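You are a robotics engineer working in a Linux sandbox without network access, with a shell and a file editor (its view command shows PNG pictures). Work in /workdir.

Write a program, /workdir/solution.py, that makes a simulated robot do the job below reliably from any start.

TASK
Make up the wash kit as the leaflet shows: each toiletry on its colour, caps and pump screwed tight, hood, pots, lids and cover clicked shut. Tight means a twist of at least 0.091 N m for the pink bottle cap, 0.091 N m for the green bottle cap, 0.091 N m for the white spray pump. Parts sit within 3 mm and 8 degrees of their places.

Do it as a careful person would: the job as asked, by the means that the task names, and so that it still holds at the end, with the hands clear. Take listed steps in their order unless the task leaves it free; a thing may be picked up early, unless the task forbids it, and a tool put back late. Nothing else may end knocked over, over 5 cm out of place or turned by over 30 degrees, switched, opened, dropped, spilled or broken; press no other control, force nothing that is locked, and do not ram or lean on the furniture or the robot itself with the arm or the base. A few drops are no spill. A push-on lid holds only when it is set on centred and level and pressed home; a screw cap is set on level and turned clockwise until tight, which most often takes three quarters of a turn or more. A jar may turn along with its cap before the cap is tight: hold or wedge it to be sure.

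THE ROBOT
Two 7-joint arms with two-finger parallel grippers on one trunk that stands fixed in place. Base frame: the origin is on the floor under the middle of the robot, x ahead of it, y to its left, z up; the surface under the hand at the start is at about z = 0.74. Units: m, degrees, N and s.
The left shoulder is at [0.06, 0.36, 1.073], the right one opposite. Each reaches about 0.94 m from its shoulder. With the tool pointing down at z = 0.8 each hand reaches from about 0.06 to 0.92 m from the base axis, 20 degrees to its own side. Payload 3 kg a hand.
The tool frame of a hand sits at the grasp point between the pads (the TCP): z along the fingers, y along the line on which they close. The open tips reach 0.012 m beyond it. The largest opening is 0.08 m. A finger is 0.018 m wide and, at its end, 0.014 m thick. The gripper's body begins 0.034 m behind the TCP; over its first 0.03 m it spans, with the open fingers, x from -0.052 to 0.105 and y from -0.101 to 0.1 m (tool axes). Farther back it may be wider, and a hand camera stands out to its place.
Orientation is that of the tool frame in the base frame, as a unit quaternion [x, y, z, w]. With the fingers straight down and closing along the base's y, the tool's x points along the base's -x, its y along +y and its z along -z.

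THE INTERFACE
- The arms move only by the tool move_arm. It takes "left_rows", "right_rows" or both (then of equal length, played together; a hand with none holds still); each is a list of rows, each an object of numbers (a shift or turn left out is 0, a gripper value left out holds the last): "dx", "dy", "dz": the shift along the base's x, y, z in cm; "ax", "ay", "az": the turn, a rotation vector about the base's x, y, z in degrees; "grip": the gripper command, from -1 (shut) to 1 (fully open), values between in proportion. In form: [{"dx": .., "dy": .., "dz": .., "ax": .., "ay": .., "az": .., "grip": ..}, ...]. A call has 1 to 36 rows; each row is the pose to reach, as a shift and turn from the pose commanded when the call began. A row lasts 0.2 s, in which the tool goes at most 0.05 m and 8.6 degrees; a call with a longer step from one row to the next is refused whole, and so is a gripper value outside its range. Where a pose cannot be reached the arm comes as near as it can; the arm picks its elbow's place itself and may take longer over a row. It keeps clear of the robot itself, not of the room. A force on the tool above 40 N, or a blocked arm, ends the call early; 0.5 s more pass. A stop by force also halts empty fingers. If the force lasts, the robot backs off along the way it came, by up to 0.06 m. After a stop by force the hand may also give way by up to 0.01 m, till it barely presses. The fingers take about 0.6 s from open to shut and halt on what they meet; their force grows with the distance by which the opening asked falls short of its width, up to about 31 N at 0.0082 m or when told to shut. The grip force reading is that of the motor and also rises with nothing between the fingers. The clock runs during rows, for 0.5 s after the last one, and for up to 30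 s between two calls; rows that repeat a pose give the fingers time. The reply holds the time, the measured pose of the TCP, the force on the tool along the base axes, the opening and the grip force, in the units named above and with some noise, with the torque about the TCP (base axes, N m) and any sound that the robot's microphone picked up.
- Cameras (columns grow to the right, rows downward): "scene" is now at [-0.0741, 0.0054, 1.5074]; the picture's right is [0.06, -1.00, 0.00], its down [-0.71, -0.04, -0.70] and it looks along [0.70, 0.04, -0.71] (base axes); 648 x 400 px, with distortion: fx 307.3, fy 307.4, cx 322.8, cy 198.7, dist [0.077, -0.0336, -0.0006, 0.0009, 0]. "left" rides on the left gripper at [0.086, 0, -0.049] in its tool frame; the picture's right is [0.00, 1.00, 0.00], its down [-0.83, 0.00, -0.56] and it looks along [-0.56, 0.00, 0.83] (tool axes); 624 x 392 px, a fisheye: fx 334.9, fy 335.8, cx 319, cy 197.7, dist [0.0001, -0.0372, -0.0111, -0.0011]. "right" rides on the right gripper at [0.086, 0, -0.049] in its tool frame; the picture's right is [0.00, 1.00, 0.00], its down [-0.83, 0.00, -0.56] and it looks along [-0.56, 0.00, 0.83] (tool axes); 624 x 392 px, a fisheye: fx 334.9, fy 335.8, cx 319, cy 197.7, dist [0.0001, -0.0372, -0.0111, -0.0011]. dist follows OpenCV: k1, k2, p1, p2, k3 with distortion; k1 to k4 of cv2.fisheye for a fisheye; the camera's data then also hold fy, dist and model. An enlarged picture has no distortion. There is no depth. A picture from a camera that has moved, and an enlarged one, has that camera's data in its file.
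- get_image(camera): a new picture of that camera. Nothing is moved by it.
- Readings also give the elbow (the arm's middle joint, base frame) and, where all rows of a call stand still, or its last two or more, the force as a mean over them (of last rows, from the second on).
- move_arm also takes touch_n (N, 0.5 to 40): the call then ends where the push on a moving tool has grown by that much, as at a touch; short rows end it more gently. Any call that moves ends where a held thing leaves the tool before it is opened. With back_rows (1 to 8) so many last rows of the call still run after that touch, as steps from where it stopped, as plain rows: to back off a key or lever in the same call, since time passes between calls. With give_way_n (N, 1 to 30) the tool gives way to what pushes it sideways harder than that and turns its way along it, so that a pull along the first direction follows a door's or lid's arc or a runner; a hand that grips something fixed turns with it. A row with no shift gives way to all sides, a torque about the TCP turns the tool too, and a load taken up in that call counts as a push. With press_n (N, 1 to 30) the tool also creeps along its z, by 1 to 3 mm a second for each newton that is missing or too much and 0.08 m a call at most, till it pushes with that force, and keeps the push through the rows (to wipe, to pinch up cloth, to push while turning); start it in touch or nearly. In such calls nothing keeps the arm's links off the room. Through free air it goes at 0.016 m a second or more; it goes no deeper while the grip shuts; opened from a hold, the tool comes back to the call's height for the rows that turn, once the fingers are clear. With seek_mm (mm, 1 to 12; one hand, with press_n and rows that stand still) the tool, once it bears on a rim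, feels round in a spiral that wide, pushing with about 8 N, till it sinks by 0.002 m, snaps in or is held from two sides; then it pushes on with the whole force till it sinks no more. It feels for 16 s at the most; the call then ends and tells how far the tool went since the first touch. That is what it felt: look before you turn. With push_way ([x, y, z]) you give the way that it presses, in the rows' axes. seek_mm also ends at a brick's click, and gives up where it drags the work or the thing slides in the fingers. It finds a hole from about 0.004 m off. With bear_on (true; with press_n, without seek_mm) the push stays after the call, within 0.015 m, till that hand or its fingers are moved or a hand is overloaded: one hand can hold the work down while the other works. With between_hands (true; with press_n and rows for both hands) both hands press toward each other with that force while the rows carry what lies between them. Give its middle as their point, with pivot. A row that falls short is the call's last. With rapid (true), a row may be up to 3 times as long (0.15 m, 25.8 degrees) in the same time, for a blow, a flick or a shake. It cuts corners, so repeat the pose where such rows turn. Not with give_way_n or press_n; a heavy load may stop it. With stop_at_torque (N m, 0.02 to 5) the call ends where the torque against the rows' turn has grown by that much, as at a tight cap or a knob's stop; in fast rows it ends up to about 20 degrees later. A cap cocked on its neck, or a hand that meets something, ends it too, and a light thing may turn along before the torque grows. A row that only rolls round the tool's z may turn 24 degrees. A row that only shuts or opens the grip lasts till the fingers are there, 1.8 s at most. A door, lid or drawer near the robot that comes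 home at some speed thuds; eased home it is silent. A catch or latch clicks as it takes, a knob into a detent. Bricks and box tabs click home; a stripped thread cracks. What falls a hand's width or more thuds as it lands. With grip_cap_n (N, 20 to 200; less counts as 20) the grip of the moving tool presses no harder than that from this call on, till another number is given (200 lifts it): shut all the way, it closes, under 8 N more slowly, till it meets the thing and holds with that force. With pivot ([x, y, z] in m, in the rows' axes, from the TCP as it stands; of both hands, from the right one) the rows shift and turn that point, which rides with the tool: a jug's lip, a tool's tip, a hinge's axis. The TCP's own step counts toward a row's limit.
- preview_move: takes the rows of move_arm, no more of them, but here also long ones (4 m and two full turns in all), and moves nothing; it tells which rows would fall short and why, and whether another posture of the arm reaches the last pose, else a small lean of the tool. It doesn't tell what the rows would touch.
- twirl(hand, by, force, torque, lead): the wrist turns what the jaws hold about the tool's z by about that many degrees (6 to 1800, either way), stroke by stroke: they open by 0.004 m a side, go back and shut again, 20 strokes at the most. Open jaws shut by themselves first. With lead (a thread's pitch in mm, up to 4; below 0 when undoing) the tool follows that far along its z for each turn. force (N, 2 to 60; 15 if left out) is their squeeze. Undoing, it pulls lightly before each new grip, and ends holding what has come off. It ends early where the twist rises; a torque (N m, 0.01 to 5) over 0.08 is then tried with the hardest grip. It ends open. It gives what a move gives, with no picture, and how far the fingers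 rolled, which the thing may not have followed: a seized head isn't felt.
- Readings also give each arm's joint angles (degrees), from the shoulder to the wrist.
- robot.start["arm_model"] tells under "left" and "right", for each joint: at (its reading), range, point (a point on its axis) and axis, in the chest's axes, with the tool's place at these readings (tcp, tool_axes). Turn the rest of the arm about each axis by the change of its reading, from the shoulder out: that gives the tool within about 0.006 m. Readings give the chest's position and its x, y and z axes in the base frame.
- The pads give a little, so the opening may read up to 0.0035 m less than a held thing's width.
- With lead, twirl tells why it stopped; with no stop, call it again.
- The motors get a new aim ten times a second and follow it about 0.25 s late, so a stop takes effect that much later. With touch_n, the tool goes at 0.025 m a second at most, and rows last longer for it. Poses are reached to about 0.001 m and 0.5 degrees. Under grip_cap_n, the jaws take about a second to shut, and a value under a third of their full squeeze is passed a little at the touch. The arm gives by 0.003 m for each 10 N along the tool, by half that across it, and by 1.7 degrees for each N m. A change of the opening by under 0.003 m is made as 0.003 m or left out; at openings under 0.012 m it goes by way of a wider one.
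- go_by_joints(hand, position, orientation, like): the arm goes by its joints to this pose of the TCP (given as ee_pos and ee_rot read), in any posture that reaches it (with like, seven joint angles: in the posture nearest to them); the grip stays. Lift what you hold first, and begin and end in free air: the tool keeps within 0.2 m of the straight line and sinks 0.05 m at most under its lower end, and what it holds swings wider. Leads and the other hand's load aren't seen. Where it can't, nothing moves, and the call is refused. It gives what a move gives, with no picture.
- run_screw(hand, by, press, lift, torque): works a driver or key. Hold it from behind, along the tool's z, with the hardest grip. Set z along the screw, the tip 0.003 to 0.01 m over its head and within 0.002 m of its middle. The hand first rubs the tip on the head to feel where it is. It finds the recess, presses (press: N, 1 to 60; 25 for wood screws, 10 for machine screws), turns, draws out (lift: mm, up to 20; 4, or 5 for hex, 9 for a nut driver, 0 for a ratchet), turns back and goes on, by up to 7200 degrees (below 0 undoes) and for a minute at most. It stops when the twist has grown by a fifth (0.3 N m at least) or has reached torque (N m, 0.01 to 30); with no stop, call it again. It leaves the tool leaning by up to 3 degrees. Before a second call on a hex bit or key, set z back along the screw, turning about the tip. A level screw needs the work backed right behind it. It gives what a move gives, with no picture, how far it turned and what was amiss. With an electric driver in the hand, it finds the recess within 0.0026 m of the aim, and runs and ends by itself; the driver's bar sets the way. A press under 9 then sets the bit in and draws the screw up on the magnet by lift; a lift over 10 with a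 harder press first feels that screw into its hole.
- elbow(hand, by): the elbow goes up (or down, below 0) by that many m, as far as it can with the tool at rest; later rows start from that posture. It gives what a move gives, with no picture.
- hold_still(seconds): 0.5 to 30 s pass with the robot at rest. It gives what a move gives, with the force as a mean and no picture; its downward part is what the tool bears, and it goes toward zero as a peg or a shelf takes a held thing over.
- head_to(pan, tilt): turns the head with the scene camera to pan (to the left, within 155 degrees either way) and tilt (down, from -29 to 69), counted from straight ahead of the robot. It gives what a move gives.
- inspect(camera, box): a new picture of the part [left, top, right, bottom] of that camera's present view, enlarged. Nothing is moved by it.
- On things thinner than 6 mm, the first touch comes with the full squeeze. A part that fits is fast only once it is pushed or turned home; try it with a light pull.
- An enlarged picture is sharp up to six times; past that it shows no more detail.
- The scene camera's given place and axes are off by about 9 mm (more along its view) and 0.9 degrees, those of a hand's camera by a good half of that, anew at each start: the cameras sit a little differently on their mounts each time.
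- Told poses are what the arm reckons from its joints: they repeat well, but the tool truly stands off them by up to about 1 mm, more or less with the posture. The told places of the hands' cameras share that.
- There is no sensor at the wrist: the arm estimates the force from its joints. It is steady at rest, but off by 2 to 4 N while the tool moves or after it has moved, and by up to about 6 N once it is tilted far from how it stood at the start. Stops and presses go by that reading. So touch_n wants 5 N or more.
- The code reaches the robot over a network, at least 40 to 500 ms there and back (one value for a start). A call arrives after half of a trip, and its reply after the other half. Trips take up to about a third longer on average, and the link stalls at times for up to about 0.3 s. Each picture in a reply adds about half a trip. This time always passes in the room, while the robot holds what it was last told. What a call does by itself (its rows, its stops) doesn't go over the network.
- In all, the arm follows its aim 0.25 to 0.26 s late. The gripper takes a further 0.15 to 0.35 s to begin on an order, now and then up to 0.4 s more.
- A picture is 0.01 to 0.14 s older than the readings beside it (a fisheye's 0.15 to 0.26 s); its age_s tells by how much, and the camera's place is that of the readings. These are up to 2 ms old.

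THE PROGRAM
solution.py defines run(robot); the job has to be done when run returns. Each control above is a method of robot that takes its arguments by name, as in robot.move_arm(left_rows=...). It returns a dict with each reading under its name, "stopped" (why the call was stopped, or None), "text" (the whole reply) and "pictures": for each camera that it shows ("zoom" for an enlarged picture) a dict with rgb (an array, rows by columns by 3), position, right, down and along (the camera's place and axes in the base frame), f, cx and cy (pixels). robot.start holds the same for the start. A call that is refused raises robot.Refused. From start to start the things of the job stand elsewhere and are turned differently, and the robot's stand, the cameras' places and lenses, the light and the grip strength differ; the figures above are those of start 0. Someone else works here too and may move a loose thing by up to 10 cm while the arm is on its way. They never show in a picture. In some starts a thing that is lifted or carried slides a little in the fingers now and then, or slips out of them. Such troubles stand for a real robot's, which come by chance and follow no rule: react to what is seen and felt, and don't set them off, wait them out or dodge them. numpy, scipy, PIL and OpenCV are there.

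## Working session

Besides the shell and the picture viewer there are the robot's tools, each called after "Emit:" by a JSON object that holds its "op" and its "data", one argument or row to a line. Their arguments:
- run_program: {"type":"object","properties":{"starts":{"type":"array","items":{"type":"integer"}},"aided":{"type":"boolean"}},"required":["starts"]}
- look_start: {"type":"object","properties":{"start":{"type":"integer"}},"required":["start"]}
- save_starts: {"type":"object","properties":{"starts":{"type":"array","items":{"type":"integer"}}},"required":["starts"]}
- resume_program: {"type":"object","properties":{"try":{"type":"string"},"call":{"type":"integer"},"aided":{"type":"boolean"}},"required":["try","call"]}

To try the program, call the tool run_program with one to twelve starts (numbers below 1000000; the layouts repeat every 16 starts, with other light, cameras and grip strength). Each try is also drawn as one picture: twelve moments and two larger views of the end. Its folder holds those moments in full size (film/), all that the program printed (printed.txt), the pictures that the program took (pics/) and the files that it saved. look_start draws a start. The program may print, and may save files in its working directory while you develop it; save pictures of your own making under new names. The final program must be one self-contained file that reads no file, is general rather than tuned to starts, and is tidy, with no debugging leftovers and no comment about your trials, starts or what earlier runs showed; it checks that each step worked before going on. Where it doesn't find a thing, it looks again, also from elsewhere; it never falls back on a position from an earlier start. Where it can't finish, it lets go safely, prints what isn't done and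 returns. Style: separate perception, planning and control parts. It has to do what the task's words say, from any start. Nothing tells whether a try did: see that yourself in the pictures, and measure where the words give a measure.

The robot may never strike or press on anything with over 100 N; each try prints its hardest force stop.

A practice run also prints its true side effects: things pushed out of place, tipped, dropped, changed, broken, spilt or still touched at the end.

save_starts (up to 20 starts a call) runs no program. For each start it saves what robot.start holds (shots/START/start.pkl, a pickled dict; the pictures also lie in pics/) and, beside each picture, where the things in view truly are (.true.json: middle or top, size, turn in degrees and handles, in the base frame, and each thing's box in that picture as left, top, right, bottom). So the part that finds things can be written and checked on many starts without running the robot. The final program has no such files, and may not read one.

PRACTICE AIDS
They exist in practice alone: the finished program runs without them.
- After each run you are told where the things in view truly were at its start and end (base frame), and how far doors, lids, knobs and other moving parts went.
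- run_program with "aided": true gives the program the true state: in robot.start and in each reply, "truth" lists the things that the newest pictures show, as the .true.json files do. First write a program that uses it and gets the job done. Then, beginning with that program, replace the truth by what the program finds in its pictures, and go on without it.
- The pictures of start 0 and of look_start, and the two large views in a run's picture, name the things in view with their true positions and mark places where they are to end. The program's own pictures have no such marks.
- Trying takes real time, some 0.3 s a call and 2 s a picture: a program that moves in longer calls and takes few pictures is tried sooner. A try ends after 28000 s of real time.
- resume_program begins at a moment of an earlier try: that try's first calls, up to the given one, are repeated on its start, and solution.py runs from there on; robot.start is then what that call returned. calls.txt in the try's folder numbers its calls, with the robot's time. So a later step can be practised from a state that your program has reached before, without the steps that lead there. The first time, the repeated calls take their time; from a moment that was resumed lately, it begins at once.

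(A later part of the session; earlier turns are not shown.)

```bash
cd /workdir; ls; wc -l src/*.py; cat mk.sh
```

```text
__pycache__
build.sh
dev
mk.sh
pics
runs
shots
solution.py
src
src_v1
src_v2
start0
   109 src/0_head.py
   220 src/1_parts.py
   445 src/2_perception.py
   537 src/3_planning.py
   656 src/4_control.py
   240 src/5_job.py
  2207 total
#!/bin/bash
# mk.sh LAST [checkpoint] [extra file]
cd /workdir; cat src/[0-9]*.py dev/devrun.py $3 > solution.py
if [ -n "$2" ]; then echo "RESUME='/workdir/$2'" >> solution.py; else echo "RESUME=None" >> solution.py; fi
echo "LAST=$1" >> solution.py; python3 -m py_compile solution.py
```

```bash
cd /workdir; cat src/0_head.py src/1_parts.py
```

```text
"""Makes up the travel wash kit in the leaflet's order, with two arms and their hand cameras.

Lengths are in mm, angles in degrees; a pose is a 4 x 4 matrix in the base frame.
The parts: geometry, the kit's shapes, perception, planning, control, and the job itself.
"""
import itertools
from dataclasses import dataclass, replace

import cv2
import numpy as np
from scipy.ndimage import gaussian_filter1d, maximum_filter1d, uniform_filter1d
from scipy.optimize import least_squares
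from scipy.spatial.transform import Rotation


class Trouble(Exception):
    """A step did not work out."""


class Missing(Trouble):
    """A thing is not where it was."""

    def __init__(self, name):
        super().__init__(f"the {name} is not where it was")
        self.name = name


class Blocked(Trouble):
    """A hand cannot move a thing, unless some loose parts keep off the room that it needs."""

    def __init__(self, name, parts=(), room=()):
        super().__init__(f"there is no way to take the {name}")
        self.name, self.parts, self.room = name, parts, room


# ======================================================================================
# Geometry
# ======================================================================================

def turn(axes, angles):
    return Rotation.from_euler(axes, angles, degrees=True).as_matrix()


def make_pose(place=(0, 0, 0), rotation=np.eye(3)):
    pose = np.eye(4)
    pose[:3, :3], pose[:3, 3] = rotation, place
    return pose


def upright(x=0.0, y=0.0, z=0.0, yaw=0.0):
    return make_pose((x, y, z), turn("z", yaw))


def twist(vector):
    """The pose that shifts by vector[:3] and turns by the rotation vector vector[3:]."""
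    return make_pose(vector[:3], Rotation.from_rotvec(vector[3:6], degrees=True).as_matrix())


def apply(pose, points):
    return np.asarray(points, float) @ pose[:3, :3].T + pose[:3, 3]


def inverse(pose):
    return make_pose(-pose[:3, 3] @ pose[:3, :3], pose[:3, :3].T)


def raised(pose, height):
    return upright(z=height) @ pose


def yaw_of(pose):
    return np.degrees(np.arctan2(pose[1, 0] - pose[0, 1], pose[0, 0] + pose[1, 1]))


def bearing_of(pose):
    return np.degrees(np.arctan2(pose[1, 3], pose[0, 3]))


def righted(pose, height=0.0):
    """A pose set upright about the point at a height on its axis."""
    return upright(*apply(pose, (0, 0, height)), yaw_of(pose)) @ upright(z=-height)


def tilt_of(pose):
    return np.degrees(np.arccos(np.clip(pose[2, 2], -1, 1)))


def wrap(angle, period=360):
    return (angle + period / 2) % period - period / 2


def distance(a, b):
    return np.linalg.norm(a[:3, 3] - b[:3, 3])


def offset(a, b):
    """How far apart two poses are, seen from above."""
    return np.linalg.norm(a[:2, 3] - b[:2, 3])


def turn_between(a, b):
    """The rotation vector, in base axes, that takes pose a to pose b."""
    return Rotation.from_matrix(b[:3, :3] @ a[:3, :3].T).as_rotvec(degrees=True)


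def ramp(value, zero, one):
    return np.clip((value - zero) / (one - zero), 0, 1)


# ======================================================================================
# The kit: each shape stands on its own z = 0, turned as in the case (x along the rows)
# ======================================================================================

NOMINAL_TABLE = 740.0
FLOOR, RIM, LEDGE = 4.0, 24.0, 13.4
DOT_RADIUS = 14.95
CELLS = {"pink": (-54, 27), "green": (0, 27), "blue": (54, 27),
         "orange": (-54, -27), "yellow": (0, -27), "black": (54, -27)}
SQUARE = 5


def ring(z, a, b=None, power=2, centre=(0, 0)):
    """A level outline: an ellipse, or with a higher power a rounded square."""
    angle = np.linspace(0, 2 * np.pi, 48, endpoint=False)
    c, s = np.cos(angle), np.sin(angle)
    size = (abs(c) ** power + abs(s) ** power) ** (-1 / power)
    return np.c_[centre[0] + a * size * c, centre[1] + (b or a) * size * s, np.full(48, z)]


def rectangle(z, a, b, centre=(0, 0)):
    return np.array([(centre[0] + i * a, centre[1] + j * b, z) for i, j in ((1, 1), (-1, 1), (-1, -1), (1, -1))], float)


def lathe(*profile, power=2):
    """A convex piece from (z, half width[, half depth]) steps."""
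    return np.array([ring(*step, power=power) for step in profile])


def block(z0, z1, a, b, centre=(0, 0)):
    return np.array([rectangle(z0, a, b, centre), rectangle(z1, a, b, centre)])


def bevelled(z0, z1, a, b, bevel):
    return np.array([rectangle(z, a - less, b - less) for z, less in ((z0, bevel), (z0 + bevel, 0), (z1 - bevel, 0), (z1, bevel))])


def frame_bars(z0, z1, a, b, thickness):
    h = thickness / 2
    return ([block(z0, z1, a, h, (0, s * (b - h))) for s in (1, -1)]
            + [block(z0, z1, h, b, (s * (a - h), 0)) for s in (1, -1)])


def resample(loop, step):
    """Points at even steps round a closed line."""
    closed = np.vstack([loop, loop[:1]])
    run = np.r_[0, np.cumsum(np.linalg.norm(np.diff(closed, axis=0), axis=1))]
    at = np.linspace(0, run[-1], max(4, int(np.ceil(run[-1] / step))), endpoint=False)
    return np.stack([np.interp(at, run, closed[:, k]) for k in range(3)], axis=1)


def surface(pieces, step):
    """Points on the sides and tops of convex pieces."""
    loops = []
    for piece in pieces:
        rings = list(piece) + [0 * piece[-1] + piece[-1].mean(axis=0)]
        for low, high in zip(rings, rings[1:]):
            count = int(np.ceil(np.linalg.norm(high - low, axis=1).min() / step)) or 1
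            loops += [low + (high - low) * k / count for k in range(count)]
    return np.vstack([resample(loop, step) for loop in loops])


class Shape:
    """pieces: convex pieces that show in the colour; frames: pieces of which a dark border shows;
    rims: (loop, what is inside it), seen from where it runs anticlockwise; others: pieces that only take up room;
    period: the turn after which its outline is the same (0: round); faced: it has a front all the same."""

    def __init__(self, colour, period, pieces, rims=(), others=(), frames=(), step=3.5, faced=False):
        self.colour, self.period = colour, period
        self.pieces, self.rims, self.frames, self.others = list(pieces), list(rims), list(frames), list(others)
        self.symmetry = 360 if faced else period
        self.points = surface(self.pieces + self.others, step)
        corners = np.vstack([p.reshape(-1, 3) for p in self.pieces] + [loop for loop, _ in self.rims])
        self.corners = np.vstack([corners] + [p.reshape(-1, 3) for p in self.frames])
        self.middle = (corners.min(axis=0) + corners.max(axis=0)) / 2
        self.radius = np.linalg.norm(corners - self.middle, axis=1).max()
        self.height = self.points[:, 2].max()
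        self.box = np.c_[self.points.min(axis=0), self.points.max(axis=0)].reshape(1, 6)


def hollow_foot(radius, power=2):
    return ring(0, radius, power=power)[::-1], "hollow"


def bottle_shape(colour):
    return Shape(colour, 0, [lathe((0, 20), (56.5, 20), (62.5, 10)), lathe((62.5, 10), (73.9, 10), (74.7, 9.2))],
                 [(ring(74.7, 6.9), "hollow")], faced=True)


def pot_shape(colour):
    return Shape(colour, 0, [lathe((0, 21.4), (20.3, 21.6)), lathe((20.3, 18.2), (25.4, 18.2), (26.2, 17.2))],
                 [(ring(26.2, 15.3), "hollow"), hollow_foot(18.4)])


def cap_shape(colour, radius, height, bevel, bore):
    return Shape(colour, 0, [lathe((0, radius), (height - bevel, radius), (height, radius - bevel))], [hollow_foot(bore)])


def divider_shape(half_length):
    return Shape("navy", 180, [bevelled(0, 19.1, half_length, 1.6, 0.8)])


CASE = Shape("grey", 360, [],
             [(ring(FLOOR, DOT_RADIUS, centre=cell), colour) for colour, cell in CELLS.items()]
             + [(rectangle(RIM - 0.2, 79.1, 52.05), "hollow")],
             frame_bars(0, RIM, 82, 55, 3) + frame_bars(11, LEDGE, 85.7, 58.6, 3.6))
DIVIDERS = LONG_DIVIDER, SHORT_DIVIDER = divider_shape(78.5), divider_shape(51.5)
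NOZZLE = Shape("white", 0, [lathe((8.0, 10), (9.7, 10)), lathe((9.7, 4.6), (16.1, 2.9))],
               [(ring(16.2, 1.2), "hollow")], [lathe((0, 6.9), (8, 6.9))], step=2.5)
PUMP = Shape("white", 0, [lathe((53.5, 13.6), (68.4, 13.7)), lathe((68.4, 9), (73.7, 9)), lathe((73.7, 6.5), (86.2, 6.5))],
             others=[lathe((0, 2), (53.5, 2))])
HOLDER = Shape("yellow", 90, [lathe((0, 22.8), (8.3, 23), power=SQUARE),
                              lathe((8.3, 20.3), (14.8, 20.3), (15.5, 19.5), power=SQUARE)],
               [(ring(15.4, 17.4, power=SQUARE), "hollow")])
SOAP = Shape("soap", 90, [lathe((0, 13.4), (3, 16.4), (18.1, 16.4), (21.1, 13.4), power=SQUARE)])
SOAP_LID = Shape("yellow", 90, [lathe((0, 23.1), (19.3, 23.2), (20.9, 21.6), power=SQUARE)], [hollow_foot(20.4, SQUARE)])
TUBE = Shape("black", 180, [lathe((37.3, 12.7, 11.2), (52, 14.2, 9.4)), lathe((52, 14.2, 9.4), (68, 16.2, 5.1)),
                            lathe((68, 16.2, 5.1), (82.7, 19, 0.6))],
             others=[lathe((0, 16.5), (15, 14.5), (17, 13), (37, 13)), block(83, 89, 19, 1)], faced=True)
COVER = Shape("navy", 180, [bevelled(96.7, 114.2, 29.4, 7, 1.4)], others=[block(0, 98.3, 85.8, 58.9)],
              frames=[block(0, 7.9, 85.8, 58.9)], step=6)
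RACK = Shape("wood", 360, [block(0, 8, 96, 58)], step=6)
STAND = Shape("wood", 360, [block(0, 8, 96, 26)], others=[lathe((8, 8), (65, 8)) + (67, 0, 0)], step=5)
LEAFLET_SLOPE = np.array([130.0, 0.0, 268.0])

SHAPES = {
    "long divider": LONG_DIVIDER, "first short divider": SHORT_DIVIDER, "second short divider": SHORT_DIVIDER,
    "pink bottle": bottle_shape("pink"), "green bottle": bottle_shape("green"), "blue bottle": bottle_shape("blue"),
    "first nozzle": NOZZLE, "second nozzle": NOZZLE, "pump": PUMP,
    "pink cap": cap_shape("pink", 13.7, 22.9, 1, 10.5), "green cap": cap_shape("green", 13.7, 22.9, 1, 10.5),
    "hood": cap_shape("blue", 11.8, 22.7, 0.8, 9.3),
    "orange pot": pot_shape("orange"), "soap holder": HOLDER, "tube": TUBE,
    "soap": SOAP, "purple pot": pot_shape("purple"),
    "soap lid": SOAP_LID, "pot lid": cap_shape("purple", 21.7, 12.3, 1.7, 18.4), "cover": COVER,
    "case": CASE, "rack": RACK, "stand": STAND,
}
IN_CELLS = {"pink": "pink bottle", "green": "green bottle", "blue": "blue bottle",
            "orange": "orange pot", "yellow": "soap holder", "black": "tube"}
BOARDS = {  # where the parts that come on a board sit on it
    "rack": {"long divider": upright(0, 40, 8), "first short divider": upright(0, 0, 8), "second short divider": upright(0, -40, 8)},
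    "stand": {"first nozzle": upright(-69.3, 0, 8), "second nozzle": upright(-11.2, 0, 8), "pump": upright(67, 0, 12)},
}


@dataclass
class Fitting:
    """How a part goes onto its base. entry: how far above its seat it has to be in line; rest: how far above
    it it lies before it is fastened; handle: the part by which it can be lifted afterwards, with all under it;
    mark: the part that shows the seat better than the base does."""
    base: str
    seat: np.ndarray
    entry: float
    fastening: str = None
    rest: float = 0.0
    handle: str = None
    mark: str = None


def in_slots(x, yaw):
    return Fitting("case", upright(x, 0, FLOOR, yaw), RIM - FLOOR, rest=4)


def in_cell(colour, handle=None):
    return Fitting("case", upright(*CELLS[colour], FLOOR), RIM - FLOOR, handle=handle)


FITTINGS = {
    "long divider": in_slots(0, 0), "first short divider": in_slots(-27, 90), "second short divider": in_slots(27, 90),
    "pink bottle": in_cell("pink"), "green bottle": in_cell("green"), "blue bottle": in_cell("blue"),
    "first nozzle": Fitting("pink bottle", upright(z=66.7), 8, "push", 1),
    "second nozzle": Fitting("green bottle", upright(z=66.7), 8, "push", 1),
    "pump": Fitting("blue bottle", upright(z=9.5), 66, "screw", 5, "pump"),
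    "pink cap": Fitting("pink bottle", upright(z=63), 20, "screw", 5.5, "pink cap", "first nozzle"),
    "green cap": Fitting("green bottle", upright(z=63), 20, "screw", 5.5, "green cap", "second nozzle"),
    "hood": Fitting("pump", upright(z=68.4), 18, "click", 1, "hood"),
    "soap holder": in_cell("yellow"), "orange pot": in_cell("orange"), "tube": in_cell("black", "tube"),
    "soap": Fitting("soap holder", upright(z=2), 14, mark="case"),
    "purple pot": Fitting("orange pot", upright(z=20.3), 6, "press", 1, "purple pot"),
    "soap lid": Fitting("soap holder", upright(z=8.3), 15, "press", 7, mark="case"),
    "pot lid": Fitting("purple pot", upright(z=20.3), 6, "press", 1, "purple pot"),
    "cover": Fitting("case", upright(z=LEDGE), 92, "click", 1.3),
}



@dataclass
class Fall:
    """How a part may lie after a fall. tilts: about its x, the one on its side first; waists: (height, width) at
    which the fingers can take it then; steady: the tilt from which it drops back onto its foot."""
    tilts: tuple
    waists: tuple = ()
    steady: float = 0.0


FALLS = {
    **{shape: Fall((90,)) for shape in DIVIDERS},
    **{SHAPES[f"{colour} bottle"]: Fall((90,), ((46, 40),), 10) for colour in ("pink", "green", "blue")},
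    **{SHAPES[f"{colour} cap"]: Fall((90, 180), ((12, 27.4),), 24) for colour in ("pink", "green")},
    **{SHAPES[f"{colour} pot"]: Fall((90, 180), ((12, 43),), 24) for colour in ("orange", "purple")},
    SHAPES["hood"]: Fall((90, 180), ((12, 23.6),), 22),
    SHAPES["pot lid"]: Fall((90, 180), ((8, 43.4), (3, 43.4)), 30),
    NOZZLE: Fall((64, 139), ((8.9, 20),), 16),
    PUMP: Fall((90, 112), ((61, 27.4),)),
    HOLDER: Fall((90, 180), ((6, 46), (2, 46)), 30),
    SOAP: Fall((90,), ((11, 32.8),), 28),
    SOAP_LID: Fall((90, 180), ((11, 46.3),), 30),
    TUBE: Fall((98,), ((54, 28.8),), 6),
    COVER: Fall(()),
}


def uncovered(shape):
    """A shape with all that shows of it when it does not stand in anything."""
    return Shape("white", 0, shape.pieces + shape.others, shape.rims) if shape.colour == "white" else shape


def resting(shape, rotation):
    """The pose in which a shape, so turned, lies on z = 0 with its middle over the origin."""
    return make_pose(-np.r_[(rotation @ shape.middle)[:2], (shape.points @ rotation[2]).min()], rotation)
```

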